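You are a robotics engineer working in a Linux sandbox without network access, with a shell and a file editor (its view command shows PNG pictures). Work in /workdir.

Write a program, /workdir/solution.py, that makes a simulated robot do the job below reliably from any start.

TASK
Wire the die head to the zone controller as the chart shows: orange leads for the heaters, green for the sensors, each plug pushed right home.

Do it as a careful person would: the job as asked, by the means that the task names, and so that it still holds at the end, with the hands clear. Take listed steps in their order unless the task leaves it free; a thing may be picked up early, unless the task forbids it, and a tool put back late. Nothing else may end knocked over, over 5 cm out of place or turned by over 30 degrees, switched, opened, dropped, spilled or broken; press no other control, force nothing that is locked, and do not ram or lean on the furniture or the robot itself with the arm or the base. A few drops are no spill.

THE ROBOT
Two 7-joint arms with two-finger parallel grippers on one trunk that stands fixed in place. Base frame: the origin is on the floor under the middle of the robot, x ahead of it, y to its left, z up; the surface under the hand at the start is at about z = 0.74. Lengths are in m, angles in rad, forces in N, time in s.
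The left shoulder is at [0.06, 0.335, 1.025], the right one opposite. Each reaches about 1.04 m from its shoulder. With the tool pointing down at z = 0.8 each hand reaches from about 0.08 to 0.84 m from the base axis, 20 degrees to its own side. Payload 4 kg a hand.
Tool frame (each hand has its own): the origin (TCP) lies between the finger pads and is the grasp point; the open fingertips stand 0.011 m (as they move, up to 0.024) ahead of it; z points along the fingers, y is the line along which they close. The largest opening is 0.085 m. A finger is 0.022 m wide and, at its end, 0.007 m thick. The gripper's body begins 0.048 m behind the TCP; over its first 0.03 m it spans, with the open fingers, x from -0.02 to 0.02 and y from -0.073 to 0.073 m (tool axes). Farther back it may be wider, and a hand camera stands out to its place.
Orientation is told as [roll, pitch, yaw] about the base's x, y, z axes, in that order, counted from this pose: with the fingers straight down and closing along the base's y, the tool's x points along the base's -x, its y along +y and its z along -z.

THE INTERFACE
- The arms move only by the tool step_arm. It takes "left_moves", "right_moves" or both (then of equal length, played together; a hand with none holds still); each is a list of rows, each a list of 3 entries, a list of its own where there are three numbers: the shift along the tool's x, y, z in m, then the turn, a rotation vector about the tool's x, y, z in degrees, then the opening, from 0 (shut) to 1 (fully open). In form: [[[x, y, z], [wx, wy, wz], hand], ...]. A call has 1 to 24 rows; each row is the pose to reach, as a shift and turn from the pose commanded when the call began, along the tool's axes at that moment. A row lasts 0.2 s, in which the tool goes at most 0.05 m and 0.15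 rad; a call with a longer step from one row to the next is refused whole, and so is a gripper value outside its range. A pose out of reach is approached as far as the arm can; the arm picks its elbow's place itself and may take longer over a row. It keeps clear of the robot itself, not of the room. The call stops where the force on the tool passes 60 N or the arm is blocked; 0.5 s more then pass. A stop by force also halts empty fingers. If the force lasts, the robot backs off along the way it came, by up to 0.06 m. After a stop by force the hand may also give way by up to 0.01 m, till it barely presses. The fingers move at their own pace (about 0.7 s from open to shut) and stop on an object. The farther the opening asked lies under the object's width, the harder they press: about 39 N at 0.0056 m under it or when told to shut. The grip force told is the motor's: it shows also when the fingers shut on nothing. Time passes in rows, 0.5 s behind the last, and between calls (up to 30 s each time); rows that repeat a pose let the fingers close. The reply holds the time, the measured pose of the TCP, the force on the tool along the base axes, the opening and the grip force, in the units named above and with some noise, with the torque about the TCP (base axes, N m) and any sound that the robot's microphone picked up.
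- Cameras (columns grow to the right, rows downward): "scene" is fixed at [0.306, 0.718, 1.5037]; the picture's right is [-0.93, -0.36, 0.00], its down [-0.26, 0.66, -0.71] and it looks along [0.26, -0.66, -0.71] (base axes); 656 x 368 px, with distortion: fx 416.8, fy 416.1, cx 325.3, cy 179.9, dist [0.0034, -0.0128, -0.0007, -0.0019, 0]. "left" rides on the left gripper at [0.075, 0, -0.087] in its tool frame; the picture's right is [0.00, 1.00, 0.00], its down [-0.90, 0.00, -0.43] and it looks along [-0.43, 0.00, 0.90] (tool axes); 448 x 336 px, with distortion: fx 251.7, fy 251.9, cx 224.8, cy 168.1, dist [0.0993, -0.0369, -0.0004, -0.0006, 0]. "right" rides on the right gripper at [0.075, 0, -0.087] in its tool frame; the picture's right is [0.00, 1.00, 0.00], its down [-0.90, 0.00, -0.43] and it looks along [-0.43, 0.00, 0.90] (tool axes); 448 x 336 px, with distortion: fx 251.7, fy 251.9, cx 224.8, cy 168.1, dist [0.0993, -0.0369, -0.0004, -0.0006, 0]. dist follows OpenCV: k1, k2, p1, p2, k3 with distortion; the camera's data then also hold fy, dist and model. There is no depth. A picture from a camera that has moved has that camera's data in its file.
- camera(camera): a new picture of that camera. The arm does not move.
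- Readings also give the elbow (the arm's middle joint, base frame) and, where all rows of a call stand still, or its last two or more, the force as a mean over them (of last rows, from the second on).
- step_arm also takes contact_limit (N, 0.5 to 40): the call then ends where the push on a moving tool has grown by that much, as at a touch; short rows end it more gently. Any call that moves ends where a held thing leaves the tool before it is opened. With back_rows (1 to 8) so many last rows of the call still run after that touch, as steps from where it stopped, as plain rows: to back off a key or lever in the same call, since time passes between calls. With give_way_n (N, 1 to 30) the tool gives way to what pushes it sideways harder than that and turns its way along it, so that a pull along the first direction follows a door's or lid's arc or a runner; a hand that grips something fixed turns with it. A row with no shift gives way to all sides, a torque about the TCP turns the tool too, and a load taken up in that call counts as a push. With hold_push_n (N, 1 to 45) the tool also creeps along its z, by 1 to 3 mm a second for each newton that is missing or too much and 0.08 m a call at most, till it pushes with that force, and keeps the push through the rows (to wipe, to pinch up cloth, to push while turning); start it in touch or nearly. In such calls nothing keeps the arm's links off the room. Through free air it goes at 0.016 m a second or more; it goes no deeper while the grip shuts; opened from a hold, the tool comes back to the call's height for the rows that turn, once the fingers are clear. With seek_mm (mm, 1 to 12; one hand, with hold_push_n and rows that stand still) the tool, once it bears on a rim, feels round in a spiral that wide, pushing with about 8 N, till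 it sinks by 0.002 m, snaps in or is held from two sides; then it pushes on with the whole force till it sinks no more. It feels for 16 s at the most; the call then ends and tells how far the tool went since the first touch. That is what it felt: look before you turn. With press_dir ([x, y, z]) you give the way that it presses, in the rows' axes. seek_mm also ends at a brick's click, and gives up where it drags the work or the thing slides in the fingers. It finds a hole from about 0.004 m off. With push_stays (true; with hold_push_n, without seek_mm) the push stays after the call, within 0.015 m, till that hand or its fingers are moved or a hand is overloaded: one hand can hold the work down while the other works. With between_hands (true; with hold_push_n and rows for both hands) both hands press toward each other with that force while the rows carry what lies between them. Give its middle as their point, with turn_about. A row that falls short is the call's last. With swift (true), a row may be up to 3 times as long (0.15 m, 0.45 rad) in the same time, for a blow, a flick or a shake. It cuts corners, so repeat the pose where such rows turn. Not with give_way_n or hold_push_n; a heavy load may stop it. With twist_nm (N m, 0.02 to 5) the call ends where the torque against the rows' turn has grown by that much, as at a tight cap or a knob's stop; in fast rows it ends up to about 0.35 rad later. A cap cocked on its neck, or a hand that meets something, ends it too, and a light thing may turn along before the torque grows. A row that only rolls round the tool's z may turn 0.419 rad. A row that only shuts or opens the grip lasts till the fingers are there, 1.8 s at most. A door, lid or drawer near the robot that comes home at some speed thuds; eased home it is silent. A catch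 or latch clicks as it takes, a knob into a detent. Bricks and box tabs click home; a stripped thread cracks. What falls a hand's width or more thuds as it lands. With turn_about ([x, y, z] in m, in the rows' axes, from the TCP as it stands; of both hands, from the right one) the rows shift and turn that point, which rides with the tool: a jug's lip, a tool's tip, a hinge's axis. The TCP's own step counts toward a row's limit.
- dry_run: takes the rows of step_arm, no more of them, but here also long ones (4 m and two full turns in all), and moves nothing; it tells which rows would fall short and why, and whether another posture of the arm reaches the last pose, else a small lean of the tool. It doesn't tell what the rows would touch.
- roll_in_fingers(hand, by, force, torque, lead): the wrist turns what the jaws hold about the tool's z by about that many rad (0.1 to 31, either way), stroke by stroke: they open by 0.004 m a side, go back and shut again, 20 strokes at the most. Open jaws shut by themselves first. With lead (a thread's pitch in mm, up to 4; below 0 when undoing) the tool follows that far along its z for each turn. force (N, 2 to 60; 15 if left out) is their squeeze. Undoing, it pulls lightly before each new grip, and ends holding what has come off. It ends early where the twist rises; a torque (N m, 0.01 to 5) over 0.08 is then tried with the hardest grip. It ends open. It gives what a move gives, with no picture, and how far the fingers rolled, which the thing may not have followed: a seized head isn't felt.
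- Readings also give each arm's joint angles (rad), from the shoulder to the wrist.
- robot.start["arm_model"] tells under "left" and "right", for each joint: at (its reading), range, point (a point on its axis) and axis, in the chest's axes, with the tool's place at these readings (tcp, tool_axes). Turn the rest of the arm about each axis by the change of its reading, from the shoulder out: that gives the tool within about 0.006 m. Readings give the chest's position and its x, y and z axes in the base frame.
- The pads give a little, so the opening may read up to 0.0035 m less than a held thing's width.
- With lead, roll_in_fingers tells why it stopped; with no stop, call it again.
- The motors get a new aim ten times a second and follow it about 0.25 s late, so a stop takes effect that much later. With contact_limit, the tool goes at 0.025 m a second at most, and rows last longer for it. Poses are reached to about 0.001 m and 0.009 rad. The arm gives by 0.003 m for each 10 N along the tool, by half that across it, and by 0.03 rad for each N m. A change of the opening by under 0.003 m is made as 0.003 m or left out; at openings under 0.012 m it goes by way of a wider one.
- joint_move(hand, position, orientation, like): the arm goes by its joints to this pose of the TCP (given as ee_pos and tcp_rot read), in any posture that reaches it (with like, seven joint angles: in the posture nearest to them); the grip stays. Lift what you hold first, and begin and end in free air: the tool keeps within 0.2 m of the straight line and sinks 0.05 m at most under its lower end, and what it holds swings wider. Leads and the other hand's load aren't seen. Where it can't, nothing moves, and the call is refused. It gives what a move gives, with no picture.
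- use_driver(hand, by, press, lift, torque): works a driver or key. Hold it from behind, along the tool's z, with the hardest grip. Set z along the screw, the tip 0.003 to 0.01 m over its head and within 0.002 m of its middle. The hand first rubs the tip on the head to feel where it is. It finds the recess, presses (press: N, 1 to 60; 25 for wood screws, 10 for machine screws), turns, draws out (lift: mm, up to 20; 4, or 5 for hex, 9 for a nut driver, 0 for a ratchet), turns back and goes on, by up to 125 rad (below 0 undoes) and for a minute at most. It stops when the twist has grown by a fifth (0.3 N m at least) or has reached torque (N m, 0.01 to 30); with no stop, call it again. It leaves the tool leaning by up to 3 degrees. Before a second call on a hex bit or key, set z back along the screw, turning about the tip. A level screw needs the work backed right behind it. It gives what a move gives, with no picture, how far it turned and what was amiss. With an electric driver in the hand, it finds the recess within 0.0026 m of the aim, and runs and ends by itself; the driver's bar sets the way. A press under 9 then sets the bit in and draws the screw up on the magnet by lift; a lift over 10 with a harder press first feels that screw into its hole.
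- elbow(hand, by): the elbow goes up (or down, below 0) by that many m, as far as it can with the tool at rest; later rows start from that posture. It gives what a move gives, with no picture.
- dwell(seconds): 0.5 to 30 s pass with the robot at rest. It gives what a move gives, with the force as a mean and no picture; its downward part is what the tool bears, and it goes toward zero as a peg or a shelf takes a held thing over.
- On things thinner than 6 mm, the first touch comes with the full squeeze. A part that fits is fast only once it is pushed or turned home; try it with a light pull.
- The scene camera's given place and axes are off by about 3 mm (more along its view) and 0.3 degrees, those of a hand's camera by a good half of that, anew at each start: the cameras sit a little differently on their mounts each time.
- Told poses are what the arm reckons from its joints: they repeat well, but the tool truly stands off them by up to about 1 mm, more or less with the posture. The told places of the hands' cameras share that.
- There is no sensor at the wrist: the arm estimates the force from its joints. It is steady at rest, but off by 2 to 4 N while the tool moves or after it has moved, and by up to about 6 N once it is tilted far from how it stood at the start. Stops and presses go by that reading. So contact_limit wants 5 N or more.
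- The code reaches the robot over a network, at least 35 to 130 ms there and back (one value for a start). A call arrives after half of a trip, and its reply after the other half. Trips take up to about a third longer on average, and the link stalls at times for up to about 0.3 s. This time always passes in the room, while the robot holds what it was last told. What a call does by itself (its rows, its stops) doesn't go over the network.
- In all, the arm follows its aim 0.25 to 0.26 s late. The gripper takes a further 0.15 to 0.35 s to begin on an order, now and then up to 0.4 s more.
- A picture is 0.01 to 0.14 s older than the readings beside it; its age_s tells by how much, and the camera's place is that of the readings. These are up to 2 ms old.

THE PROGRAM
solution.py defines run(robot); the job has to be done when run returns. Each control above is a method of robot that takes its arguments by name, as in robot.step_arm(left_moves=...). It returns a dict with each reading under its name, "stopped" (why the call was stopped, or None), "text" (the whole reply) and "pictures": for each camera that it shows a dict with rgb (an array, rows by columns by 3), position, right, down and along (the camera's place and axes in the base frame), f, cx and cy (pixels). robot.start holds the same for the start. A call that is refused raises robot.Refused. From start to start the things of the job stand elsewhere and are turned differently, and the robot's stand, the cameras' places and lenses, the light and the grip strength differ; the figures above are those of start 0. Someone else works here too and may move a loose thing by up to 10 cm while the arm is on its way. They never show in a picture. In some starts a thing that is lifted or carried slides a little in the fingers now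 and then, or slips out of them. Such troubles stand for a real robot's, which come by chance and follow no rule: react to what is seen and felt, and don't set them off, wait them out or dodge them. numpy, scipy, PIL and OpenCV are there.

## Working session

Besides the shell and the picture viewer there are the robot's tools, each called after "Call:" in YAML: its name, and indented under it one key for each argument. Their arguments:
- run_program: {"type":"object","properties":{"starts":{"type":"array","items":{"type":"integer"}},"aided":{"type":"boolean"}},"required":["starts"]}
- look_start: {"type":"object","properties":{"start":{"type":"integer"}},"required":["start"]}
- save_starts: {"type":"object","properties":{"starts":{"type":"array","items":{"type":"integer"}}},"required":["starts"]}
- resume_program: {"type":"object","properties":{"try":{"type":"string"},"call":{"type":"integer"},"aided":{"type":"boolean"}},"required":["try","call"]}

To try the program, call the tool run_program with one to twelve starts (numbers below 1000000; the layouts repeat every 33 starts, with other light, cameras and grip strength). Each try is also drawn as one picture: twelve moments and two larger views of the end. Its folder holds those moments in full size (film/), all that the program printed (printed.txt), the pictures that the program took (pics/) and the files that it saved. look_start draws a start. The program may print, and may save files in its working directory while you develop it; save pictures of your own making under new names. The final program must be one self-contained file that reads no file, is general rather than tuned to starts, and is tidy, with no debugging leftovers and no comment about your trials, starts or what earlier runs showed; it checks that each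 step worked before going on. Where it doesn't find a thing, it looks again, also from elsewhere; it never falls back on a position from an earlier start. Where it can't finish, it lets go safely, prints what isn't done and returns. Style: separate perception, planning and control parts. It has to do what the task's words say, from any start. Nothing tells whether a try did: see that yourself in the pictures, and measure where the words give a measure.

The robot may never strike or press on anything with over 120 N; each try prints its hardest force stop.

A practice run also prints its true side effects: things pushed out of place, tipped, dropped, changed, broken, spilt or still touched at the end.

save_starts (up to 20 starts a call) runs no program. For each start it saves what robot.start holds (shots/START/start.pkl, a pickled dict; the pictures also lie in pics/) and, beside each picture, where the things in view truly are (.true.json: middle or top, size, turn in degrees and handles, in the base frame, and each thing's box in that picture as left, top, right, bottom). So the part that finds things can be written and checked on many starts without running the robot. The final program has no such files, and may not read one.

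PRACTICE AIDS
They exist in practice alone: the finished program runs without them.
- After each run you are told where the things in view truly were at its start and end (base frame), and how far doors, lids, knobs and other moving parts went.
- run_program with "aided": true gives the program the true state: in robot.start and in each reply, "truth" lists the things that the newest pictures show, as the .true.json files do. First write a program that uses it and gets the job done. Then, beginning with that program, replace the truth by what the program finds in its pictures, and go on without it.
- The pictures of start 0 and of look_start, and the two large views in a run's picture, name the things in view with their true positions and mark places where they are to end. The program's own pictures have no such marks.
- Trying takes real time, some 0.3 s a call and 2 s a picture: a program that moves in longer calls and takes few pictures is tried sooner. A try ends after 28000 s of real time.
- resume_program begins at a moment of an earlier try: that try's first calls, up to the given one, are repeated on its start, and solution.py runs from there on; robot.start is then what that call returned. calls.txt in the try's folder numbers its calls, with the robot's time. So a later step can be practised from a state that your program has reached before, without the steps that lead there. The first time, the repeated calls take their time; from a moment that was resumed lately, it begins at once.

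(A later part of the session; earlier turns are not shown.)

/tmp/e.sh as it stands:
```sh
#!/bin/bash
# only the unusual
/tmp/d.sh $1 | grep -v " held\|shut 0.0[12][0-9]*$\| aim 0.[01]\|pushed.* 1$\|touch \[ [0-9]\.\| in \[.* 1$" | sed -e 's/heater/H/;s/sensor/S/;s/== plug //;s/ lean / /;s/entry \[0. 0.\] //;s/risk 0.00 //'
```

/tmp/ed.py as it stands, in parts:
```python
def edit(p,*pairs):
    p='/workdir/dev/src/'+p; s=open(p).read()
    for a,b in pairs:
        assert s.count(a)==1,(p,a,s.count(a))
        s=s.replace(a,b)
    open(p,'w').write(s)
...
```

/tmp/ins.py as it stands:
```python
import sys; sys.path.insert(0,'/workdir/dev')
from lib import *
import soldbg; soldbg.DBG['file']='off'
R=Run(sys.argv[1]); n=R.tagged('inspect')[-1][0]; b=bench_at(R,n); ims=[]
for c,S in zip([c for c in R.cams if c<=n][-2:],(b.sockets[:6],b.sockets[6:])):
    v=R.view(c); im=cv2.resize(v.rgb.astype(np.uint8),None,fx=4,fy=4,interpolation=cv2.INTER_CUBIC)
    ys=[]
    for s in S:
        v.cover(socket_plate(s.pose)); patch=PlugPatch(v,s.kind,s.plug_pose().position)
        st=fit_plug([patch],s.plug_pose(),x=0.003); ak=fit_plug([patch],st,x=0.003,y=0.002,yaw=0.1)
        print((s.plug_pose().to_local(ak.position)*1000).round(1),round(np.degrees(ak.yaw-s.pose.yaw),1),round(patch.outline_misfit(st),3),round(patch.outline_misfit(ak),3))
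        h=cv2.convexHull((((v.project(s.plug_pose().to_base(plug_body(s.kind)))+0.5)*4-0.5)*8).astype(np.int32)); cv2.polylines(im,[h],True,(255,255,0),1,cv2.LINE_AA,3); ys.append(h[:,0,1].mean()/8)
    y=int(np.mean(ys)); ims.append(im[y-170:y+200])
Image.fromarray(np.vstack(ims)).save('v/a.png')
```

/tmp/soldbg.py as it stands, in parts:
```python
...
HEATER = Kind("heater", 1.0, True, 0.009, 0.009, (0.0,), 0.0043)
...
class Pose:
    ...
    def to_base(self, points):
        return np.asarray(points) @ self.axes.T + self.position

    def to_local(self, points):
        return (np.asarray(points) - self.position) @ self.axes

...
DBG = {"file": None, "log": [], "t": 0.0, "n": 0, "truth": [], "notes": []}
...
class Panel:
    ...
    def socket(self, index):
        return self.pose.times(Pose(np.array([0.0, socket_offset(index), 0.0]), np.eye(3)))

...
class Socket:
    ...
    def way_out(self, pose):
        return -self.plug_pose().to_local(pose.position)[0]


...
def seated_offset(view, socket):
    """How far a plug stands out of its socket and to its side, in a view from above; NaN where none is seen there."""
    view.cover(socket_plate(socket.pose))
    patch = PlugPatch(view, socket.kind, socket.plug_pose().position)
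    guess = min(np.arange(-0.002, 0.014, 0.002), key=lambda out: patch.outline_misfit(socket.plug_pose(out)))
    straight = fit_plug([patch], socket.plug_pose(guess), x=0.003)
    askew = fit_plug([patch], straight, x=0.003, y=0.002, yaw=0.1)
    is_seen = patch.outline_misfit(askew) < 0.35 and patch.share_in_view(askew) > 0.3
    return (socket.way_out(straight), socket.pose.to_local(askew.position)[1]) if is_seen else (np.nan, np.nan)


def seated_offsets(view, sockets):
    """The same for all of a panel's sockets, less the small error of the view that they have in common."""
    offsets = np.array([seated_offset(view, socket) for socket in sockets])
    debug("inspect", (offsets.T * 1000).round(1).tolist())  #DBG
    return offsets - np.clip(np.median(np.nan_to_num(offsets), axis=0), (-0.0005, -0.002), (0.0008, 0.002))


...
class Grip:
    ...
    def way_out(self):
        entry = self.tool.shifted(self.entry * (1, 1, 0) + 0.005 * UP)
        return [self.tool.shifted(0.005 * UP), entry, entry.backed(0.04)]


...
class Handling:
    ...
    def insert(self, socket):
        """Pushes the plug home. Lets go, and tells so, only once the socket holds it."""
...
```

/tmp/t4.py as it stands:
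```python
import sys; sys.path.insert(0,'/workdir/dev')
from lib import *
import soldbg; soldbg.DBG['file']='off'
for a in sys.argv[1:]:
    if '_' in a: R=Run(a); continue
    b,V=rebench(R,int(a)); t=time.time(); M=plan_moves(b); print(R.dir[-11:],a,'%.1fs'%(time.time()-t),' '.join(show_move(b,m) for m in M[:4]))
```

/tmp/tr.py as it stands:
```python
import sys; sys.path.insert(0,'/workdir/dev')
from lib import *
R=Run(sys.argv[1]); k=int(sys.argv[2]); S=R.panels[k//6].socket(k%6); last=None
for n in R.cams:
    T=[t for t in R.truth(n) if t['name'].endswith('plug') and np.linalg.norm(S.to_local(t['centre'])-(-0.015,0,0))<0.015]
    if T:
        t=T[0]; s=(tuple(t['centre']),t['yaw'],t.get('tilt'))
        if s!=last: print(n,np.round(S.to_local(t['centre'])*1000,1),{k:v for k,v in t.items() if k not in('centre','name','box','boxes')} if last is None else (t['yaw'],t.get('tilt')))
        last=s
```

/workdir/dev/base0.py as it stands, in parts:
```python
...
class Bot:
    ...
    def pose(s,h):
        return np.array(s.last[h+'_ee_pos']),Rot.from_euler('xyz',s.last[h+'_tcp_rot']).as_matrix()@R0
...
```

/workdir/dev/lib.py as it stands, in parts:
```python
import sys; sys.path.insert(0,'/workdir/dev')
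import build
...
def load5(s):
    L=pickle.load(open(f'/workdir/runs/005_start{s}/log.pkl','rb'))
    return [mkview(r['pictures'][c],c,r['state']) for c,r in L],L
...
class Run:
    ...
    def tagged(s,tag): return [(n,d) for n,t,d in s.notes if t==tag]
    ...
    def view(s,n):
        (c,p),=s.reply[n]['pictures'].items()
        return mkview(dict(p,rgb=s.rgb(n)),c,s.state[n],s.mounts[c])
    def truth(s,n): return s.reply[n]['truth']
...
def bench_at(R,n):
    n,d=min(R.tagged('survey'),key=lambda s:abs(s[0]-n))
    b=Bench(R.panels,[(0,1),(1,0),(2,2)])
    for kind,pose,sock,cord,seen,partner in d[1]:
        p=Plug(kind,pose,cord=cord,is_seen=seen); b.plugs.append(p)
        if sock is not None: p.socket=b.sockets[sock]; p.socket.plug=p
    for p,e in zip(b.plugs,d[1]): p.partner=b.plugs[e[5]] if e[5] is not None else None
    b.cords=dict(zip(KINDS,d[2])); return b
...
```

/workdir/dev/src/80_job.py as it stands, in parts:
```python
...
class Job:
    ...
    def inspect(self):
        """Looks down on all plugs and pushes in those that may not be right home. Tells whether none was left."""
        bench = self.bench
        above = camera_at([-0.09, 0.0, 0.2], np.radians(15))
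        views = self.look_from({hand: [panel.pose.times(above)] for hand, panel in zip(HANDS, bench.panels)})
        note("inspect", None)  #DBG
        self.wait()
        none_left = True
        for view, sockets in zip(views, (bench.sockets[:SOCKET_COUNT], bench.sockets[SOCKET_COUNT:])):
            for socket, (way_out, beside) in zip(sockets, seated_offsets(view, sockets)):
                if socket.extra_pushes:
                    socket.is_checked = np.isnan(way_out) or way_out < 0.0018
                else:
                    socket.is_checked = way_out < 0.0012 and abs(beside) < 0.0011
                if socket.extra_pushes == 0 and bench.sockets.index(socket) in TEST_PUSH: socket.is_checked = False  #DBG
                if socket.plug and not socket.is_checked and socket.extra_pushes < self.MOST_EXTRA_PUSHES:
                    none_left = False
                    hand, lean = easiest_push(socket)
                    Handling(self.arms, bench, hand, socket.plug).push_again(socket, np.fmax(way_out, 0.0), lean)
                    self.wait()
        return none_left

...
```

View /workdir/v/a.png

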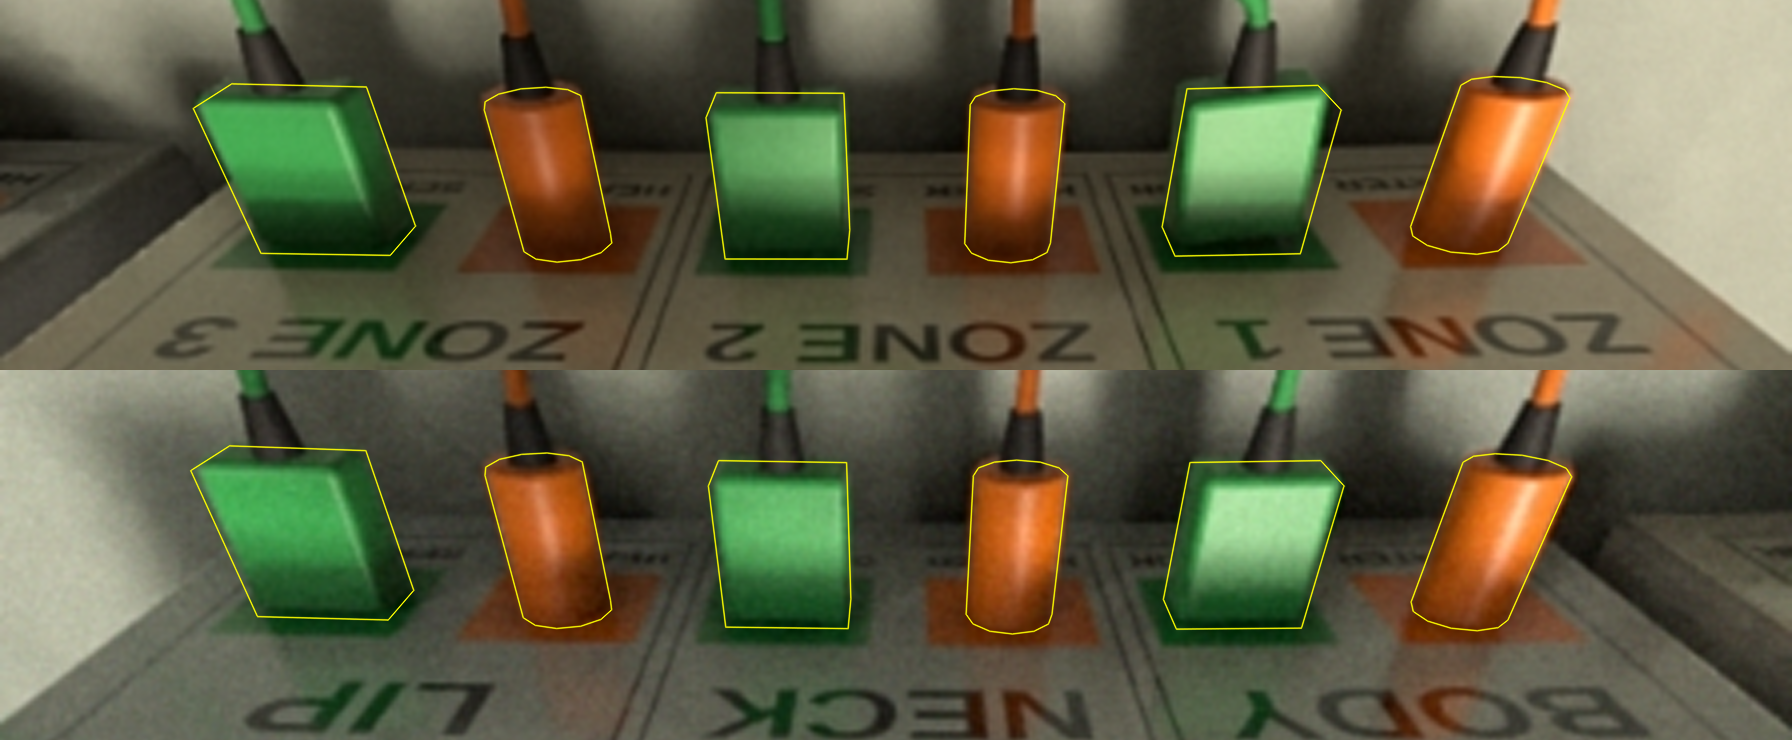

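```bash
cd /workdir; python3 - <<'EOF'
import sys; sys.path.insert(0,'/tmp')
from ed import *
edit('50_bench.py',
("""    return (socket.way_out(straight), socket.pose.to_local(askew.position)[1]) if is_seen else (np.nan, np.nan)
""","""    back = socket.pose.to_local(askew.to_base([-socket.kind.half_length, 0.0, 0.0]))
    return (socket.way_out(straight), back[1]) if is_seen else (np.nan, np.nan)
"""))
EOF
cat > /tmp/insp3.py <<'EOF'
import sys; sys.path.insert(0,'/workdir/dev')
from lib import *
import soldbg,glob; soldbg.DBG['file']='off'
allv=[]
for a in sys.argv[1:]:
  for d in sorted(glob.glob('/workdir/runs/'+a)):
    R=Run(d.split('/')[-1])
    for n,_ in R.tagged('inspect'):
        b=bench_at(R,n); out=[]
        for c,S in zip([c for c in R.cams if c<=n][-2:],(b.sockets[:6],b.sockets[6:])):
            for s,(w,bs) in zip(S,seated_offsets(R.view(c),S)):
                T=[t for t in R.truth(c) if t['name'].endswith('plug') and np.linalg.norm(s.pose.to_local(t['centre'])-(-0.015,0,0))<0.015]
                allv.append((s.kind is HEATER,w,bs))
                if not np.isnan(w) and (w>0.001 or abs(bs)>0.0008) or T and abs(T[0]['yaw']+90)>1: out.append('%d: %.1f %.1f T%s'%(b.sockets.index(s),w*1e3,bs*1e3,(round(T[0]['centre'][0]*1000)%50,T[0]['yaw']+90) if T else ''))
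        print(d[-11:],n,' | '.join(out))
A=np.array(allv)
for k in (0,1): print(k,np.nanpercentile(np.abs(A[A[:,0]==k,2]),[50,90,97])*1e3)
EOF
python3 /tmp/insp3.py '019_*' '015_*' '011_*'
```

```text
019_start36 666 1: 0.6 -2.5 T(1, 6.0) | 3: -0.0 1.5 T(2, -4.0) | 6: -0.0 1.0 T(2, 0.0)
019_start36 720 1: -0.9 1.1 T(2, -1.0) | 6: -0.0 0.9 T(2, 0.0)
019_start37 556 
019_start42 767 1: 0.3 -1.4 T(1, 5.0) | 6: 7.3 -0.5 T(45, 1.0)
019_start42 802 1: 0.1 -1.3 T(1, 5.0) | 6: -0.0 0.9 T(2, 0.0)
019_start45 553 
019_start46 629 8: 0.2 -1.0 T(2, 0.0)
019_start47 599 1: 0.1 0.8 T(3, 0.0)
019_start49 555 1: 0.4 0.8 T(3, 0.0) | 6: 0.1 1.4 T(2, 0.0)
019_start50 527 
019_start72 613 1: 1.2 1.0 T(3, 0.0)
019_start72 646 1: 1.0 0.7 T(2, 0.0)
019_start73 663 
019_start85 565 1: 0.0 0.9 T(3, 0.0) | 6: -0.0 0.9 T(2, 0.0)
/015_start0 577 
/015_start1 496 0: 0.1 1.2 T(2, 0.0) | 1: 0.4 1.5 T(2, 0.0)
015_start10 605 1: 0.2 1.1 T(3, 0.0) | 6: 0.1 0.9 T(2, 0.0)
015_start11 777 1: 0.0 0.8 T(3, 0.0) | 5: 1.3 -2.1 T(1, 4.0) | 8: 1.0 -0.2 T(1, -2.0) | 10: 0.3 0.7 T(2, -2.0)
015_start11 805 1: 0.0 1.0 T(3, 0.0) | 8: 0.7 -0.1 T(1, -2.0) | 10: -0.0 0.8 T(2, -2.0)
015_start12 643 6: 0.2 1.2 T(2, 0.0) | 8: 1.6 -0.1 T(1, -1.0)
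015_start12 670 6: 0.0 1.2 T(2, 0.0) | 8: 1.3 -0.3 T(1, -1.0)
015_start15 477 1: 0.2 1.2 T(3, 0.0)
015_start17 693 3: 3.6 3.0 T(48, -6.0)
015_start17 728 
015_start35 549 0: -0.2 -1.0 T(2, 1.0)
015_start39 700 1: 1.2 -2.0 T(0, 5.0) | 4: 0.3 0.8 T(2, 0.0) | 6: -0.0 0.9 T(2, 0.0) | 9: 0.7 2.2 T(1, -5.0)
015_start39 728 4: 0.5 0.9 T(2, 0.0) | 6: -0.1 0.8 T(2, 0.0) | 9: 0.2 2.1 T(1, -5.0)
015_start40 576 7: 0.8 2.0 T(1, -3.0)
015_start52 507 
011_start13 679 1: -0.2 1.0 T(3, 0.0) | 6: 1.8 0.6 T(0, 0.0)
011_start13 757 1: -0.0 0.9 T(3, 0.0) | 6: -0.0 1.0 T(2, 0.0)
/011_start2 562 1: -0.1 1.1 T(2, 0.0) | 6: 0.2 1.1 T(2, 0.0)
/011_start2 618 1: -0.0 1.0 T(2, 0.0) | 6: 0.2 1.6 T(2, 0.0)
/011_start4 605 
/011_start4 661 
/011_start6 741 0: -0.0 -0.1 T(2, 180.0) | 1: 0.0 1.0 T(3, 180.0) | 6: -0.1 1.2 T(2, 0.0) | 7: 0.1 1.4 T(2, -2.0) | 8: 0.2 0.0 T(2, 180.0)
/011_start6 807 0: -0.1 -0.1 T(2, 180.0) | 1: 0.2 1.0 T(3, 180.0) | 6: 0.2 1.3 T(2, 0.0) | 8: 0.2 -0.0 T(2, 180.0)
0 [0.2661 0.8961 1.7051]
1 [0.1831 0.7873 1.1503]
```

```bash
cd /workdir; sed -i 's/way_out < 0.0012 and abs(beside) < 0.0011/way_out < 0.0012 and abs(beside) < 0.0012/' dev/src/80_job.py; python3 dev/build.py; cp -r dev/src dev/src_020; python3 -c "import ast;ast.parse(open('solution.py').read())"; python3 /tmp/t4.py 019_start36 208 266 286 019_start44 344 369 477 547
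```

```text
2002 lines
019_start36 208 3.3s 5h+0.03>8r12(0.0/0.5) 1h+0.35>2l22(0.0/0.7) 3h-0.23>10r12(0.0/0.8) 5h+0.03>8r22e-30,0(0.1/0.9)
019_start36 266 1.5s 0h+0.27>CORD[-0.11  0.03]l3e-30,-25(0.4/-0.5) 0h+0.27>CORD[-0.11  0.03]r3e-30,-25(0.4/-0.4) 0h+0.27>CORD[-0.11  0.03]r22e-30,-25(0.3/-0.4) 0h+0.27>CORD[-0.11  0.03]l22e-30,-25(0.3/-0.3)
019_start36 286 1.7s 0h+0.28>CORD[-0.12  0.03]r22e-30,-25(0.3/-0.5) 0h+0.28>CORD[-0.12  0.03]l22e-30,-25(0.3/-0.4) 0h+0.28>CORD[-0.12  0.04]l3e-30,-25(1.0/0.9) 0h+0.28>CORD[-0.12  0.04]r3e-30,-25(1.0/0.9)
019_start44 344 5.5s 2h+0.30>0l12(0.0/-4.5) 2h+0.30>0l22e-15,0(0.1/-4.1) 2h+0.30>0l33e35,0(0.2/-2.9) 2h+0.30>0r33e35,0(0.2/-1.7)
019_start44 369 3.2s 2h+0.28>0l12(0.0/-4.3) 2h+0.28>0l22e20,0(0.1/-3.7) 2h+0.28>0l33e0,-45(0.3/-2.2) 2h+0.28>0r33e0,-45(0.3/-1.5)
019_start44 477 2.7s 6s-0.06>9r12(2.0/-0.5) 6s-0.06>9r22e0,-45(2.0/-0.4) 6s-0.06>9l22e0,-45(2.0/0.2) 6s-0.06>9r33(2.0/0.3)
019_start44 547 0.7s 6s-0.05>[-0.25 -0.09]r20Re-60,-45(0.5/-2.0) 6s-0.05>[-0.25 -0.09]r30Re-30,-45(0.4/-2.0) 6s-0.05>[-0.25 -0.09]l20Re-60,-45(0.5/-1.9) 6s-0.05>[-0.25 -0.11]r41Re-30,-45(0.4/-1.7)
```

Call:
run_program:
  starts: [77,69,75,106,33,34,68,38,41,43,48,51]
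  aided: true

```text
start 77: the program ran to its end; ended at 964 s after 661 calls; force stops 0; side effects: none; picture: runs/020_start77/film.png
truly, at the start (base frame, m): orange heater lead middle [0.481, 0.327, 0.744]; orange heater plug middle [0.622, 0.321, 0.749], turned -98.0 degrees; orange heater plug middle [0.61, 0.234, 0.749], turned -98.0 degrees; green sensor lead middle [0.416, 0.149, 0.743]; green sensor plug middle [0.532, 0.255, 0.747], turned -60.0 degrees; green sensor plug middle [0.564, 0.174, 0.747], turned -70.0 degrees; orange heater lead middle [0.4, 0.05, 0.743]; orange heater plug middle [0.541, 0.112, 0.749], turned -83.0 degrees; orange heater plug middle [0.552, 0.024, 0.749], turned -83.0 degrees; green sensor lead middle [0.458, -0.092, 0.743]; green sensor plug middle [0.595, -0.021, 0.747], turned -79.0 degrees; green sensor plug middle [0.611, -0.106, 0.747], turned -79.0 degrees; orange heater lead middle [0.42, -0.263, 0.743]; orange heater plug middle [0.529, -0.153, 0.749], turned -62.0 degrees; orange heater plug middle [0.567, -0.23, 0.749], turned -63.0 degrees; green sensor lead middle [0.481, -0.319, 0.743]
truly, at the end (base frame, m): orange heater lead middle [0.558, 0.075, 0.77]; orange heater plug middle [0.652, 0.275, 0.79], turned -90.0 degrees; orange heater plug middle [0.652, -0.137, 0.79], turned -91.0 degrees; green sensor lead middle [0.561, 0.029, 0.777]; green sensor plug middle [0.652, 0.229, 0.79], turned -90.0 degrees; green sensor plug middle [0.652, -0.183, 0.79], turned -90.0 degrees; orange heater lead middle [0.558, 0.044, 0.772]; orange heater plug middle [0.652, 0.183, 0.79], turned -90.0 degrees; orange heater plug middle [0.652, -0.045, 0.79], turned -89.0 degrees; green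 sensor lead middle [0.521, 0.001, 0.76]; green sensor plug middle [0.652, 0.137, 0.79], turned -90.0 degrees; green sensor plug middle [0.652, -0.091, 0.79], turned -90.0 degrees; orange heater lead middle [0.556, -0.054, 0.77]; orange heater plug middle [0.652, 0.091, 0.79], turned -90.0 degrees; orange heater plug middle [0.652, -0.229, 0.79], turned -90.0 degrees; green sensor lead middle [0.543, -0.122, 0.77]
fails 0 shifts 5 extra pushes 1
All plugs are home.

start 69: the program ran to its end; ended at 886 s after 625 calls; force stops 0; side effects: none; picture: runs/020_start69/film.png
truly, at the start (base frame, m): orange heater lead middle [0.495, 0.319, 0.743]; orange heater plug middle [0.633, 0.387, 0.749], turned -80.0 degrees; orange heater plug middle [0.647, 0.301, 0.749], turned -80.0 degrees; green sensor lead middle [0.441, 0.165, 0.743]; green sensor plug middle [0.593, 0.192, 0.747], turned -96.0 degrees; green sensor plug middle [0.584, 0.107, 0.747], turned -96.0 degrees; orange heater lead middle [0.467, 0.02, 0.743]; orange heater plug middle [0.614, 0.066, 0.749], turned -89.0 degrees; orange heater plug middle [0.615, -0.021, 0.749], turned -89.0 degrees; green sensor lead middle [0.468, -0.101, 0.743]; green sensor plug middle [0.619, -0.069, 0.747], turned -94.0 degrees; green sensor plug middle [0.612, -0.155, 0.747], turned -94.0 degrees; orange heater lead middle [0.381, -0.227, 0.743]; orange heater plug middle [0.532, -0.199, 0.749], turned -96.0 degrees; orange heater plug middle [0.523, -0.285, 0.749], turned -96.0 degrees; green sensor lead middle [0.53, -0.503, 0.743]
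truly, at the end (base frame, m): orange heater lead middle [0.541, 0.019, 0.764]; orange heater plug middle [0.652, -0.095, 0.79], turned -90.0 degrees; orange heater plug middle [0.652, 0.133, 0.79], turned -89.0 degrees; green sensor lead middle [0.562, -0.007, 0.77]; green sensor plug middle [0.652, 0.179, 0.79], turned -90.0 degrees; green sensor plug middle [0.65, -0.232, 0.789], turned -94.0 degrees; orange heater lead middle [0.558, 0.013, 0.768]; orange heater plug middle [0.652, 0.225, 0.79], turned -90.0 degrees; orange heater plug middle [0.652, -0.187, 0.79], turned -90.0 degrees; green sensor lead middle [0.518, -0.026, 0.757]; green sensor plug middle [0.652, 0.087, 0.79], turned -90.0 degrees; green sensor plug middle [0.652, -0.141, 0.79], turned -90.0 degrees; orange heater lead middle [0.529, -0.12, 0.762]; orange heater plug middle [0.652, 0.041, 0.79], turned -90.0 degrees; orange heater plug middle [0.652, -0.279, 0.79], turned -90.0 degrees; green sensor lead middle [0.529, -0.164, 0.763]
fails 1 shifts 2 extra pushes 2
All plugs are home.

start 75: the program ran to its end; ended at 761 s after 586 calls; force stops 0; side effects: none; picture: runs/020_start75/film.png
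truly, at the start (base frame, m): orange heater lead middle [0.599, 0.431, 0.743]; orange heater plug middle [0.752, 0.443, 0.749], turned -102.0 degrees; orange heater plug middle [0.734, 0.358, 0.749], turned -102.0 degrees; green sensor lead middle [0.491, 0.197, 0.743]; green sensor plug middle [0.634, 0.248, 0.747], turned -84.0 degrees; green sensor plug middle [0.644, 0.162, 0.747], turned -84.0 degrees; orange heater lead middle [0.467, 0.158, 0.743]; orange heater plug middle [0.613, 0.205, 0.749], turned -88.0 degrees; orange heater plug middle [0.615, 0.119, 0.749], turned -88.0 degrees; green sensor lead middle [0.398, 0.012, 0.742]; green sensor plug middle [0.543, 0.063, 0.747], turned -87.0 degrees; green sensor plug middle [0.548, -0.023, 0.747], turned -87.0 degrees; orange heater lead middle [0.468, -0.169, 0.743]; orange heater plug middle [0.622, -0.169, 0.749], turned -107.0 degrees; orange heater plug middle [0.597, -0.252, 0.749], turned -107.0 degrees; green sensor lead middle [0.518, -0.321, 0.743]
truly, at the end (base frame, m): orange heater lead middle [0.578, 0.073, 0.775]; orange heater plug middle [0.702, -0.045, 0.79], turned -90.0 degrees; orange heater plug middle [0.702, 0.183, 0.789], turned -90.0 degrees; green sensor lead middle [0.605, 0.023, 0.775]; green sensor plug middle [0.702, 0.229, 0.79], turned -90.0 degrees; green sensor plug middle [0.702, -0.183, 0.79], turned -90.0 degrees; orange heater lead middle [0.605, 0.07, 0.766]; orange heater plug middle [0.702, 0.274, 0.79], turned -89.0 degrees; orange heater plug middle [0.702, -0.137, 0.79], turned -91.0 degrees; green sensor lead middle [0.567, 0.023, 0.758]; green sensor plug middle [0.702, 0.137, 0.79], turned -90.0 degrees; green sensor plug middle [0.702, -0.091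, 0.79], turned -90.0 degrees; orange heater lead middle [0.579, -0.068, 0.763]; orange heater plug middle [0.702, 0.091, 0.79], turned -90.0 degrees; orange heater plug middle [0.702, -0.229, 0.79], turned -90.0 degrees; green sensor lead middle [0.593, -0.115, 0.773]
fails 0 shifts 4 extra pushes 0
All plugs are home.

start 106: the program ran to its end; ended at 975 s after 681 calls; force stops 0; side effects: none; picture: runs/020_start106/film.png
truly, at the start (base frame, m): orange heater lead middle [0.518, 0.422, 0.743]; orange heater plug middle [0.642, 0.513, 0.749], turned -70.0 degrees; orange heater plug middle [0.671, 0.432, 0.749], turned -70.0 degrees; green sensor lead middle [0.416, 0.229, 0.743]; green sensor plug middle [0.564, 0.296, 0.747], turned -78.0 degrees; green sensor plug middle [0.56, 0.208, 0.747], turned -82.0 degrees; orange heater lead middle [0.397, 0.133, 0.743]; orange heater plug middle [0.536, 0.166, 0.749], turned -98.0 degrees; orange heater plug middle [0.551, 0.08, 0.749], turned -95.0 degrees; green sensor lead middle [0.411, -0.047, 0.743]; green sensor plug middle [0.552, 0.012, 0.747], turned -83.0 degrees; green sensor plug middle [0.562, -0.073, 0.747], turned -83.0 degrees; orange heater lead middle [0.395, -0.206, 0.743]; orange heater plug middle [0.533, -0.141, 0.749], turned -81.0 degrees; orange heater plug middle [0.547, -0.226, 0.749], turned -81.0 degrees; green sensor lead middle [0.458, -0.326, 0.743]
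truly, at the end (base frame, m): orange heater lead middle [0.559, 0.117, 0.78]; orange heater plug middle [0.652, -0.087, 0.79], turned -90.0 degrees; orange heater plug middle [0.652, 0.325, 0.79], turned -90.0 degrees; green sensor lead middle [0.518, 0.083, 0.761]; green sensor plug middle [0.652, 0.187, 0.79], turned -90.0 degrees; green sensor plug middle [0.652, -0.041, 0.79], turned -90.0 degrees; orange heater lead middle [0.543, 0.007, 0.764]; orange heater plug middle [0.652, 0.141, 0.79], turned -90.0 degrees; orange heater plug middle [0.652, -0.179, 0.79], turned -90.0 degrees; green sensor lead middle [0.554, 0.068, 0.772]; green sensor plug middle [0.652, 0.279, 0.79], turned -90.0 degrees; green sensor plug middle [0.652, -0.133, 0.79], turned -90.0 degrees; orange heater lead middle [0.54, 0.113, 0.761]; orange heater plug middle [0.652, 0.005, 0.79], turned -90.0 degrees; orange heater plug middle [0.652, 0.233, 0.79], turned -90.0 degrees; green sensor lead middle [0.54, -0.067, 0.772]
fails 0 shifts 8 extra pushes 0
All plugs are home.

start 33: the program ran to its end; ended at 896 s after 646 calls; force stops 0; side effects: none; picture: runs/020_start33/film.png
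truly, at the start (base frame, m): orange heater lead middle [0.517, 0.403, 0.743]; orange heater plug middle [0.67, 0.399, 0.749], turned -108.0 degrees; orange heater plug middle [0.644, 0.317, 0.749], turned -108.0 degrees; green sensor lead middle [0.471, 0.169, 0.743]; green sensor plug middle [0.619, 0.209, 0.747], turned -91.0 degrees; green sensor plug middle [0.618, 0.123, 0.747], turned -91.0 degrees; orange heater lead middle [0.45, -0.009, 0.743]; orange heater plug middle [0.588, 0.063, 0.749], turned -79.0 degrees; orange heater plug middle [0.6, -0.023, 0.749], turned -86.0 degrees; green sensor lead middle [0.413, -0.084, 0.743]; green sensor plug middle [0.564, -0.086, 0.747], turned -101.0 degrees; green sensor plug middle [0.545, -0.168, 0.747], turned -107.0 degrees; orange heater lead middle [0.448, -0.298, 0.743]; orange heater plug middle [0.579, -0.218, 0.749], turned -75.0 degrees; orange heater plug middle [0.601, -0.302, 0.749], turned -75.0 degrees; green sensor lead middle [0.464, -0.456, 0.743]
truly, at the end (base frame, m): orange heater lead middle [0.539, 0.021, 0.765]; orange heater plug middle [0.652, -0.095, 0.79], turned -90.0 degrees; orange heater plug middle [0.652, 0.133, 0.79], turned -90.0 degrees; green sensor lead middle [0.556, -0.029, 0.769]; green sensor plug middle [0.652, 0.179, 0.79], turned -90.0 degrees; green sensor plug middle [0.652, -0.233, 0.79], turned -90.0 degrees; orange heater lead middle [0.556, 0.019, 0.767]; orange heater plug middle [0.652, 0.225, 0.79], turned -90.0 degrees; orange heater plug middle [0.652, -0.187, 0.791], turned -90.0 degrees; green sensor lead middle [0.518, -0.023, 0.757]; green sensor plug middle [0.652, 0.087, 0.79], turned -90.0 degrees; green sensor plug middle [0.652, -0.141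, 0.79], turned -90.0 degrees; orange heater lead middle [0.53, -0.119, 0.76]; orange heater plug middle [0.652, 0.041, 0.79], turned -90.0 degrees; orange heater plug middle [0.652, -0.279, 0.79], turned -90.0 degrees; green sensor lead middle [0.529, -0.165, 0.764]
fails 1 shifts 3 extra pushes 0
All plugs are home.

start 34: the program ran to its end; ended at 719 s after 518 calls; force stops 0; side effects: none; picture: runs/020_start34/film.png
truly, at the start (base frame, m): orange heater lead middle [0.569, 0.528, 0.743]; orange heater plug middle [0.717, 0.489, 0.749], turned -121.0 degrees; orange heater plug middle [0.672, 0.415, 0.749], turned -121.0 degrees; green sensor lead middle [0.437, 0.238, 0.743]; green sensor plug middle [0.578, 0.299, 0.747], turned -83.0 degrees; green sensor plug middle [0.589, 0.214, 0.747], turned -83.0 degrees; orange heater lead middle [0.488, -0.003, 0.743]; orange heater plug middle [0.578, 0.115, 0.749], turned -57.0 degrees; orange heater plug middle [0.626, 0.042, 0.749], turned -57.0 degrees; green sensor lead middle [0.329, 0.057, 0.74]; green sensor plug middle [0.472, 0.113, 0.747], turned -85.0 degrees; green sensor plug middle [0.48, 0.028, 0.747], turned -85.0 degrees; orange heater lead middle [0.437, -0.122, 0.743]; orange heater plug middle [0.59, -0.136, 0.749], turned -112.0 degrees; orange heater plug middle [0.558, -0.216, 0.749], turned -112.0 degrees; green sensor lead middle [0.603, -0.428, 0.743]
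truly, at the end (base frame, m): orange heater lead middle [0.54, 0.119, 0.764]; orange heater plug middle [0.652, 0.005, 0.79], turned -90.0 degrees; orange heater plug middle [0.652, 0.233, 0.789], turned -90.0 degrees; green sensor lead middle [0.558, 0.077, 0.764]; green sensor plug middle [0.652, 0.279, 0.79], turned -90.0 degrees; green sensor plug middle [0.652, -0.133, 0.79], turned -90.0 degrees; orange heater lead middle [0.558, 0.112, 0.765]; orange heater plug middle [0.652, 0.325, 0.79], turned -90.0 degrees; orange heater plug middle [0.652, -0.087, 0.79], turned -90.0 degrees; green sensor lead middle [0.523, 0.081, 0.757]; green sensor plug middle [0.652, 0.187, 0.79], turned -90.0 degrees; green sensor plug middle [0.652, -0.041, 0.79], turned -90.0 degrees; orange heater lead middle [0.529, -0.018, 0.763]; orange heater plug middle [0.652, 0.141, 0.79], turned -90.0 degrees; orange heater plug middle [0.652, -0.179, 0.79], turned -90.0 degrees; green sensor lead middle [0.542, -0.065, 0.777]
fails 0 shifts 0 extra pushes 1
All plugs are home.

start 68: the program ran to its end; ended at 822 s after 559 calls; force stops 0; side effects: none; picture: runs/020_start68/film.png
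truly, at the start (base frame, m): orange heater lead middle [0.474, 0.327, 0.743]; orange heater plug middle [0.608, 0.402, 0.749], turned -77.0 degrees; orange heater plug middle [0.627, 0.318, 0.749], turned -77.0 degrees; green sensor lead middle [0.433, 0.175, 0.743]; green sensor plug middle [0.582, 0.215, 0.747], turned -91.0 degrees; green sensor plug middle [0.58, 0.129, 0.747], turned -91.0 degrees; orange heater lead middle [0.435, 0.054, 0.743]; orange heater plug middle [0.587, 0.079, 0.749], turned -97.0 degrees; orange heater plug middle [0.576, -0.007, 0.749], turned -97.0 degrees; green sensor lead middle [0.417, -0.168, 0.743]; green sensor plug middle [0.545, -0.082, 0.747], turned -72.0 degrees; green sensor plug middle [0.571, -0.164, 0.747], turned -72.0 degrees; orange heater lead middle [0.424, -0.275, 0.743]; orange heater plug middle [0.568, -0.222, 0.749], turned -86.0 degrees; orange heater plug middle [0.573, -0.308, 0.749], turned -86.0 degrees; green sensor lead middle [0.489, -0.474, 0.743]
truly, at the end (base frame, m): orange heater lead middle [0.539, 0.021, 0.765]; orange heater plug middle [0.652, -0.095, 0.79], turned -90.0 degrees; orange heater plug middle [0.652, 0.133, 0.79], turned -90.0 degrees; green sensor lead middle [0.561, -0.023, 0.766]; green sensor plug middle [0.652, 0.179, 0.79], turned -90.0 degrees; green sensor plug middle [0.652, -0.233, 0.79], turned -90.0 degrees; orange heater lead middle [0.556, 0.016, 0.766]; orange heater plug middle [0.652, 0.225, 0.79], turned -90.0 degrees; orange heater plug middle [0.652, -0.187, 0.79], turned -90.0 degrees; green sensor lead middle [0.536, 0.003, 0.758]; green sensor plug middle [0.653, 0.087, 0.79], turned -90.0 degrees; green sensor plug middle [0.652, -0.141,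 0.79], turned -90.0 degrees; orange heater lead middle [0.529, -0.12, 0.763]; orange heater plug middle [0.652, 0.041, 0.79], turned -90.0 degrees; orange heater plug middle [0.652, -0.279, 0.79], turned -90.0 degrees; green sensor lead middle [0.53, -0.162, 0.763]
fails 0 shifts 3 extra pushes 0
All plugs are home.

start 38: the program ran to its end; ended at 1061 s after 679 calls; force stops 0; side effects: none; picture: runs/020_start38/film.png
truly, at the start (base frame, m): orange heater lead middle [0.47, 0.226, 0.743]; orange heater plug middle [0.579, 0.334, 0.749], turned -62.0 degrees; orange heater plug middle [0.62, 0.257, 0.749], turned -62.0 degrees; green sensor lead middle [0.441, 0.095, 0.743]; green sensor plug middle [0.586, 0.147, 0.747], turned -87.0 degrees; green sensor plug middle [0.591, 0.061, 0.747], turned -87.0 degrees; orange heater lead middle [0.457, -0.017, 0.743]; orange heater plug middle [0.608, 0.014, 0.749], turned -95.0 degrees; orange heater plug middle [0.6, -0.072, 0.749], turned -95.0 degrees; green sensor lead middle [0.378, -0.121, 0.743]; green sensor plug middle [0.532, -0.112, 0.747], turned -103.0 degrees; green sensor plug middle [0.513, -0.196, 0.747], turned -103.0 degrees; orange heater lead middle [0.359, -0.269, 0.743]; orange heater plug middle [0.514, -0.249, 0.749], turned -97.0 degrees; orange heater plug middle [0.495, -0.327, 0.749], turned -94.0 degrees; green sensor lead middle [0.386, -0.375, 0.743]
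truly, at the end (base frame, m): orange heater lead middle [0.539, -0.037, 0.761]; orange heater plug middle [0.652, -0.145, 0.79], turned -90.0 degrees; orange heater plug middle [0.652, 0.083, 0.79], turned -90.0 degrees; green sensor lead middle [0.517, -0.075, 0.759]; green sensor plug middle [0.652, 0.037, 0.79], turned -90.0 degrees; green sensor plug middle [0.652, -0.191, 0.79], turned -90.0 degrees; orange heater lead middle [0.56, -0.029, 0.766]; orange heater plug middle [0.652, 0.175, 0.79], turned -90.0 degrees; orange heater plug middle [0.652, -0.237, 0.79], turned -90.0 degrees; green sensor lead middle [0.556, -0.078, 0.769]; green sensor plug middle [0.653, 0.129, 0.79], turned -90.0 degrees; green sensor plug middle [0.652, -0.283, 0.79], turned -90.0 degrees; orange heater lead middle [0.552, -0.153, 0.771]; orange heater plug middle [0.652, -0.009, 0.79], turned -90.0 degrees; orange heater plug middle [0.652, -0.329, 0.79], turned -90.0 degrees; green sensor lead middle [0.542, -0.22, 0.772]
fails 1 shifts 7 extra pushes 0
All plugs are home.

start 41: the program ran to its end; ended at 1217 s after 829 calls; force stops 0; side effects: none; picture: runs/020_start41/film.png
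truly, at the start (base frame, m): orange heater lead middle [0.499, 0.286, 0.743]; orange heater plug middle [0.639, 0.348, 0.749], turned -82.0 degrees; orange heater plug middle [0.651, 0.263, 0.749], turned -82.0 degrees; green sensor lead middle [0.4, 0.105, 0.743]; green sensor plug middle [0.545, 0.158, 0.747], turned -81.0 degrees; green sensor plug middle [0.549, 0.071, 0.747], turned -86.0 degrees; orange heater lead middle [0.398, -0.013, 0.743]; orange heater plug middle [0.542, 0.025, 0.749], turned -84.0 degrees; orange heater plug middle [0.548, -0.06, 0.749], turned -96.0 degrees; green sensor lead middle [0.304, -0.15, 0.742]; green sensor plug middle [0.452, -0.107, 0.747], turned -89.0 degrees; green sensor plug middle [0.452, -0.193, 0.747], turned -90.0 degrees; orange heater lead middle [0.358, -0.261, 0.743]; orange heater plug middle [0.513, -0.253, 0.749], turned -105.0 degrees; orange heater plug middle [0.49, -0.337, 0.749], turned -105.0 degrees; green sensor lead middle [0.369, -0.416, 0.743]
truly, at the end (base frame, m): orange heater lead middle [0.492, -0.025, 0.765]; orange heater plug middle [0.602, -0.145, 0.789], turned -90.0 degrees; orange heater plug middle [0.602, 0.083, 0.79], turned -90.0 degrees; green sensor lead middle [0.506, -0.081, 0.765]; green sensor plug middle [0.602, 0.129, 0.79], turned -89.0 degrees; green sensor plug middle [0.602, -0.283, 0.79], turned -90.0 degrees; orange heater lead middle [0.504, -0.03, 0.776]; orange heater plug middle [0.602, 0.175, 0.79], turned -90.0 degrees; orange heater plug middle [0.602, -0.237, 0.79], turned -90.0 degrees; green sensor lead middle [0.492, -0.05, 0.779]; green sensor plug middle [0.601, 0.037, 0.79], turned -92.0 degrees; green sensor plug middle [0.602, -0.191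, 0.79], turned -89.0 degrees; orange heater lead middle [0.486, -0.179, 0.763]; orange heater plug middle [0.602, -0.009, 0.79], turned -90.0 degrees; orange heater plug middle [0.602, -0.329, 0.79], turned -90.0 degrees; green sensor lead middle [0.488, -0.216, 0.774]
fails 2 shifts 9 extra pushes 3
All plugs are home.

start 43: the program ran to its end; ended at 838 s after 605 calls; force stops 0; side effects: none; picture: runs/020_start43/film.png
truly, at the start (base frame, m): orange heater lead middle [0.492, 0.246, 0.744]; orange heater plug middle [0.604, 0.36, 0.749], turned -59.0 degrees; orange heater plug middle [0.635, 0.279, 0.749], turned -65.0 degrees; green sensor lead middle [0.52, 0.139, 0.744]; green sensor plug middle [0.66, 0.199, 0.747], turned -83.0 degrees; green sensor plug middle [0.672, 0.114, 0.747], turned -84.0 degrees; orange heater lead middle [0.458, 0.004, 0.743]; orange heater plug middle [0.605, 0.051, 0.749], turned -90.0 degrees; orange heater plug middle [0.606, -0.035, 0.749], turned -90.0 degrees; green sensor lead middle [0.497, -0.045, 0.743]; green sensor plug middle [0.644, -0.086, 0.747], turned -120.0 degrees; green sensor plug middle [0.6, -0.16, 0.747], turned -120.0 degrees; orange heater lead middle [0.517, -0.342, 0.743]; orange heater plug middle [0.65, -0.265, 0.749], turned -76.0 degrees; orange heater plug middle [0.67, -0.349, 0.749], turned -76.0 degrees; green sensor lead middle [0.376, -0.441, 0.74]
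truly, at the end (base frame, m): orange heater lead middle [0.616, 0.017, 0.77]; orange heater plug middle [0.702, -0.187, 0.79], turned -90.0 degrees; orange heater plug middle [0.702, 0.225, 0.79], turned -90.0 degrees; green sensor lead middle [0.605, -0.027, 0.771]; green sensor plug middle [0.703, 0.179, 0.79], turned -90.0 degrees; green sensor plug middle [0.702, -0.233, 0.79], turned -90.0 degrees; orange heater lead middle [0.569, 0.015, 0.758]; orange heater plug middle [0.702, 0.133, 0.79], turned -90.0 degrees; orange heater plug middle [0.702, -0.095, 0.79], turned -90.0 degrees; green sensor lead middle [0.59, -0.062, 0.764]; green sensor plug middle [0.702, 0.087, 0.79], turned -90.0 degrees; green sensor plug middle [0.702, -0.141, 0.79], turned -90.0 degrees; orange heater lead middle [0.58, -0.114, 0.762]; orange heater plug middle [0.702, 0.041, 0.79], turned -90.0 degrees; orange heater plug middle [0.702, -0.279, 0.79], turned -90.0 degrees; green sensor lead middle [0.579, -0.165, 0.766]
fails 0 shifts 4 extra pushes 1
All plugs are home.

start 48: the program ran to its end; ended at 934 s after 615 calls; force stops 0; side effects: none; picture: runs/020_start48/film.png
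truly, at the start (base frame, m): orange heater lead middle [0.408, 0.305, 0.744]; orange heater plug middle [0.531, 0.4, 0.749], turned -67.0 degrees; orange heater plug middle [0.56, 0.316, 0.749], turned -69.0 degrees; green sensor lead middle [0.403, 0.202, 0.743]; green sensor plug middle [0.54, 0.257, 0.747], turned -86.0 degrees; green sensor plug middle [0.559, 0.174, 0.747], turned -85.0 degrees; orange heater lead middle [0.431, 0.086, 0.743]; orange heater plug middle [0.584, 0.108, 0.749], turned -95.0 degrees; orange heater plug middle [0.57, 0.023, 0.749], turned -101.0 degrees; green sensor lead middle [0.374, -0.017, 0.743]; green sensor plug middle [0.523, -0.025, 0.747], turned -105.0 degrees; green sensor plug middle [0.503, -0.108, 0.747], turned -112.0 degrees; orange heater lead middle [0.461, -0.201, 0.743]; orange heater plug middle [0.609, -0.16, 0.749], turned -91.0 degrees; orange heater plug middle [0.608, -0.246, 0.749], turned -91.0 degrees; green sensor lead middle [0.392, -0.368, 0.743]
truly, at the end (base frame, m): orange heater lead middle [0.571, 0.067, 0.777]; orange heater plug middle [0.652, -0.137, 0.79], turned -90.0 degrees; orange heater plug middle [0.652, 0.275, 0.79], turned -90.0 degrees; green sensor lead middle [0.557, 0.023, 0.771]; green sensor plug middle [0.652, 0.229, 0.79], turned -90.0 degrees; green sensor plug middle [0.652, -0.183, 0.79], turned -90.0 degrees; orange heater lead middle [0.518, 0.066, 0.756]; orange heater plug middle [0.652, 0.183, 0.79], turned -90.0 degrees; orange heater plug middle [0.652, -0.045, 0.79], turned -90.0 degrees; green sensor lead middle [0.518, 0.023, 0.757]; green sensor plug middle [0.652, 0.137, 0.79], turned -90.0 degrees; green sensor plug middle [0.652, -0.091, 0.79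], turned -90.0 degrees; orange heater lead middle [0.529, -0.069, 0.762]; orange heater plug middle [0.652, 0.091, 0.79], turned -90.0 degrees; orange heater plug middle [0.652, -0.229, 0.79], turned -90.0 degrees; green sensor lead middle [0.541, -0.116, 0.778]
fails 1 shifts 3 extra pushes 1
All plugs are home.

start 51: the program ran to its end; ended at 773 s after 584 calls; force stops 0; side effects: none; picture: runs/020_start51/film.png
truly, at the start (base frame, m): orange heater lead middle [0.558, 0.479, 0.743]; orange heater plug middle [0.708, 0.511, 0.749], turned -94.0 degrees; orange heater plug middle [0.701, 0.425, 0.749], turned -94.0 degrees; green sensor lead middle [0.478, 0.325, 0.743]; green sensor plug middle [0.63, 0.301, 0.747], turned -115.0 degrees; green sensor plug middle [0.594, 0.223, 0.747], turned -115.0 degrees; orange heater lead middle [0.512, 0.152, 0.743]; orange heater plug middle [0.664, 0.176, 0.749], turned -97.0 degrees; orange heater plug middle [0.652, 0.091, 0.749], turned -97.0 degrees; green sensor lead middle [0.458, 0.01, 0.743]; green sensor plug middle [0.61, 0.036, 0.747], turned -97.0 degrees; green sensor plug middle [0.6, -0.05, 0.747], turned -97.0 degrees; orange heater lead middle [0.451, -0.157, 0.744]; orange heater plug middle [0.607, -0.131, 0.749], turned -92.0 degrees; orange heater plug middle [0.587, -0.222, 0.749], turned -99.0 degrees; green sensor lead middle [0.529, -0.2, 0.743]
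truly, at the end (base frame, m): orange heater lead middle [0.582, 0.129, 0.773]; orange heater plug middle [0.702, 0.005, 0.79], turned -90.0 degrees; orange heater plug middle [0.702, 0.233, 0.79], turned -90.0 degrees; green sensor lead middle [0.607, 0.072, 0.767]; green sensor plug middle [0.702, 0.279, 0.79], turned -90.0 degrees; green sensor plug middle [0.702, -0.133, 0.79], turned -90.0 degrees; orange heater lead middle [0.608, 0.118, 0.763]; orange heater plug middle [0.702, 0.325, 0.79], turned -90.0 degrees; orange heater plug middle [0.702, -0.087, 0.79], turned -90.0 degrees; green sensor lead middle [0.567, 0.073, 0.757]; green sensor plug middle [0.703, 0.187, 0.79], turned -90.0 degrees; green sensor plug middle [0.702, -0.041, 0.79], turned -90.0 degrees; orange heater lead middle [0.582, -0.022, 0.771]; orange heater plug middle [0.702, -0.179, 0.79], turned 90.0 degrees; orange heater plug middle [0.702, 0.141, 0.791], turned -90.0 degrees; green sensor lead middle [0.579, -0.069, 0.764]
fails 0 shifts 2 extra pushes 2
All plugs are home.
```

```bash
cd /workdir; /tmp/e.sh 020_start69 | tail -40; python3 /tmp/tr.py 020_start69 9; python3 /tmp/ins.py 020_start69; cp v/a.png v/b.png; python3 /tmp/mos.py 020_start69 700
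```

```text
#30 7 S [-0.073 0.242] -6 -> 1 left 12 cost 0.48
#69 9 S [-0.082 0.157] -6 -> 9 right 12 cost -4.51
#84 touch [12.2 -0.3 -0.3] [-1. -0. -1.]
#85 SEEK 5 [ 4.9 -0.7 0.3] 0
#105 0 H [-0.051 0.116] 1 -> [-0.118 0.06 ] left 12 cost 2.59
#129 11 S [-0.047 -0.019] -4 -> 3 left 12 cost 0.50
#166 10 S [-0.054 -0.105] -8 -> 7 right 12 entry [20. 0.] risk 0.10 cost -4.34
#186 touch [10.9 0.3 -0.3] [-2. 0. -2.]
#191 pushed [ 6. -0.1 0. ] [-20. -2. 3.] 0
#213 3 H [-0.054 0.03 ] -4 -> 8 right 12 cost 0.47
#250 moved 0 [-0.10 0.05] [-0.098 0.07] -27 0.08 
#250 0 H [-0.098 0.072] -27 -> 0 left 12 cost -4.51
#268 FAILED
#278 0 H [-0.096 0.072] -22 -> 0 left 12 entry [20. 0.] risk 0.10 cost -2.84
#298 touch [7.7 0.1 1.1] [-2. 1. 0.]
#302 pushed [ 3.8 0.3 -0.2] [-20. 2. 4.] 0
#309 WIGGLE 21.0 [ 0.4 -0.2 -0.2] [-20. 1. 3.]
#311 pushed [ 1.5 -0.2 0.1] [-22. 0. 3.] 0
#314 in [2.7 0.5 0.7] 0
#318 THUMB H socket 1 of the controller 5.0 [0.4 0.3 0.2] 0.0112
#323 WIGGLE 21.0 [ 4.1 0.4 -2.8] [-20. 1. 1.]
#342 2 H [-0.017 0.351] 10 -> 2 left 22 cost 0.73
#379 1 H [-0.032 0.437] 25 -> 6 left 12 cost -4.43
#418 5 H [-0.143 -0.235] -6 -> 10 right 12 cost 0.80
#455 4 H [-0.132 -0.146] 2 -> 4 left 12 cost -4.47
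#492 6 S [-0.039 -0.336] 34 -> 5 right 12 cost 0.53
#508 touch [12.3 0.3 -0. ] [-1. -1. 0.]
#509 SEEK 5 [ 5.5 -0.3 0.5] 0
#529 moved 8 [ 0.00 -0.40] [-0.01 -0.34] -59 0.03 
#529 8 S [-0.017 -0.343] -59 -> [-0.108 -0.364] right 22 entry [-15. 0.] risk 0.07 cost -2.61
#558 8 S [-0.111 -0.361] -70 -> 11 right 12 cost -4.38
#598 inspect [[0.0, 1.0, 0.0, 0.2, 0.3, 0.1], [-0.5, 0.1, -0.9, -0.7, -0.2, -1.1]]
#598 inspect [[1.0, 0.6, 0.8, 2.3, 1.0, 0.3], [0.2, 0.1, -0.8, 2.7, -0.2, -0.2]]
#602 THUMB S socket 2 of the die head 1.5 [-0. 0.7 2.2] 0.0109
#606 pushed [ 2. -0.5 -0.7] [-19. -0. 4.] 0
#625 inspect [[-0.0, 0.7, -0.0, 0.3, 0.3, 0.1], [-0.7, -0.1, -1.3, -0.8, -0.4, -1.4]]
#625 inspect [[0.8, 0.5, 0.4, 2.1, 0.5, 0.1], [0.2, 0.1, -0.8, 1.6, -0.3, -0.2]]
98 [-11.5   0.3   0.2] {'size': [0.025, 0.014, 0.051], 'yaw': -90.0, 'tilt': 90, 'foot_top_z': [0.783, 0.797]}
122 [-12.5   0.3   0.2] (-90.0, 90)
271 [-14.5   2.3   0.2] (-97.0, 90)
294 [-14.5   2.3   0.2] (-96.0, 90)
614 [-14.5   1.3  -0.8] (-94.0, 91)
[-0.1 -0.7  0. ] 0.2 0.037 0.02
[-0.8 -0.4  0. ] -1.3 0.021 0.018
[-0.  -0.9  0. ] 1.4 0.067 0.034
[-0.2 -0.7  0. ] 0.5 0.03 0.016
[-0.4 -0.4  0. ] 0.3 0.032 0.027
[-0.1 -1.1  0. ] 1.2 0.045 0.019
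[-0.9 -0.2  0. ] -1.6 0.045 0.044
[-0.6 -0.3  0. ] -1.5 0.02 0.018
[-0.8 -0.7  0. ] 0.4 0.065 0.048
[-2.5  0.7  0. ] -4.1 0.043 0.012
[-0.5 -0.4  0. ] -0.3 0.036 0.032
[-0.1 -0.1  0. ] 0.3 0.031 0.03
```

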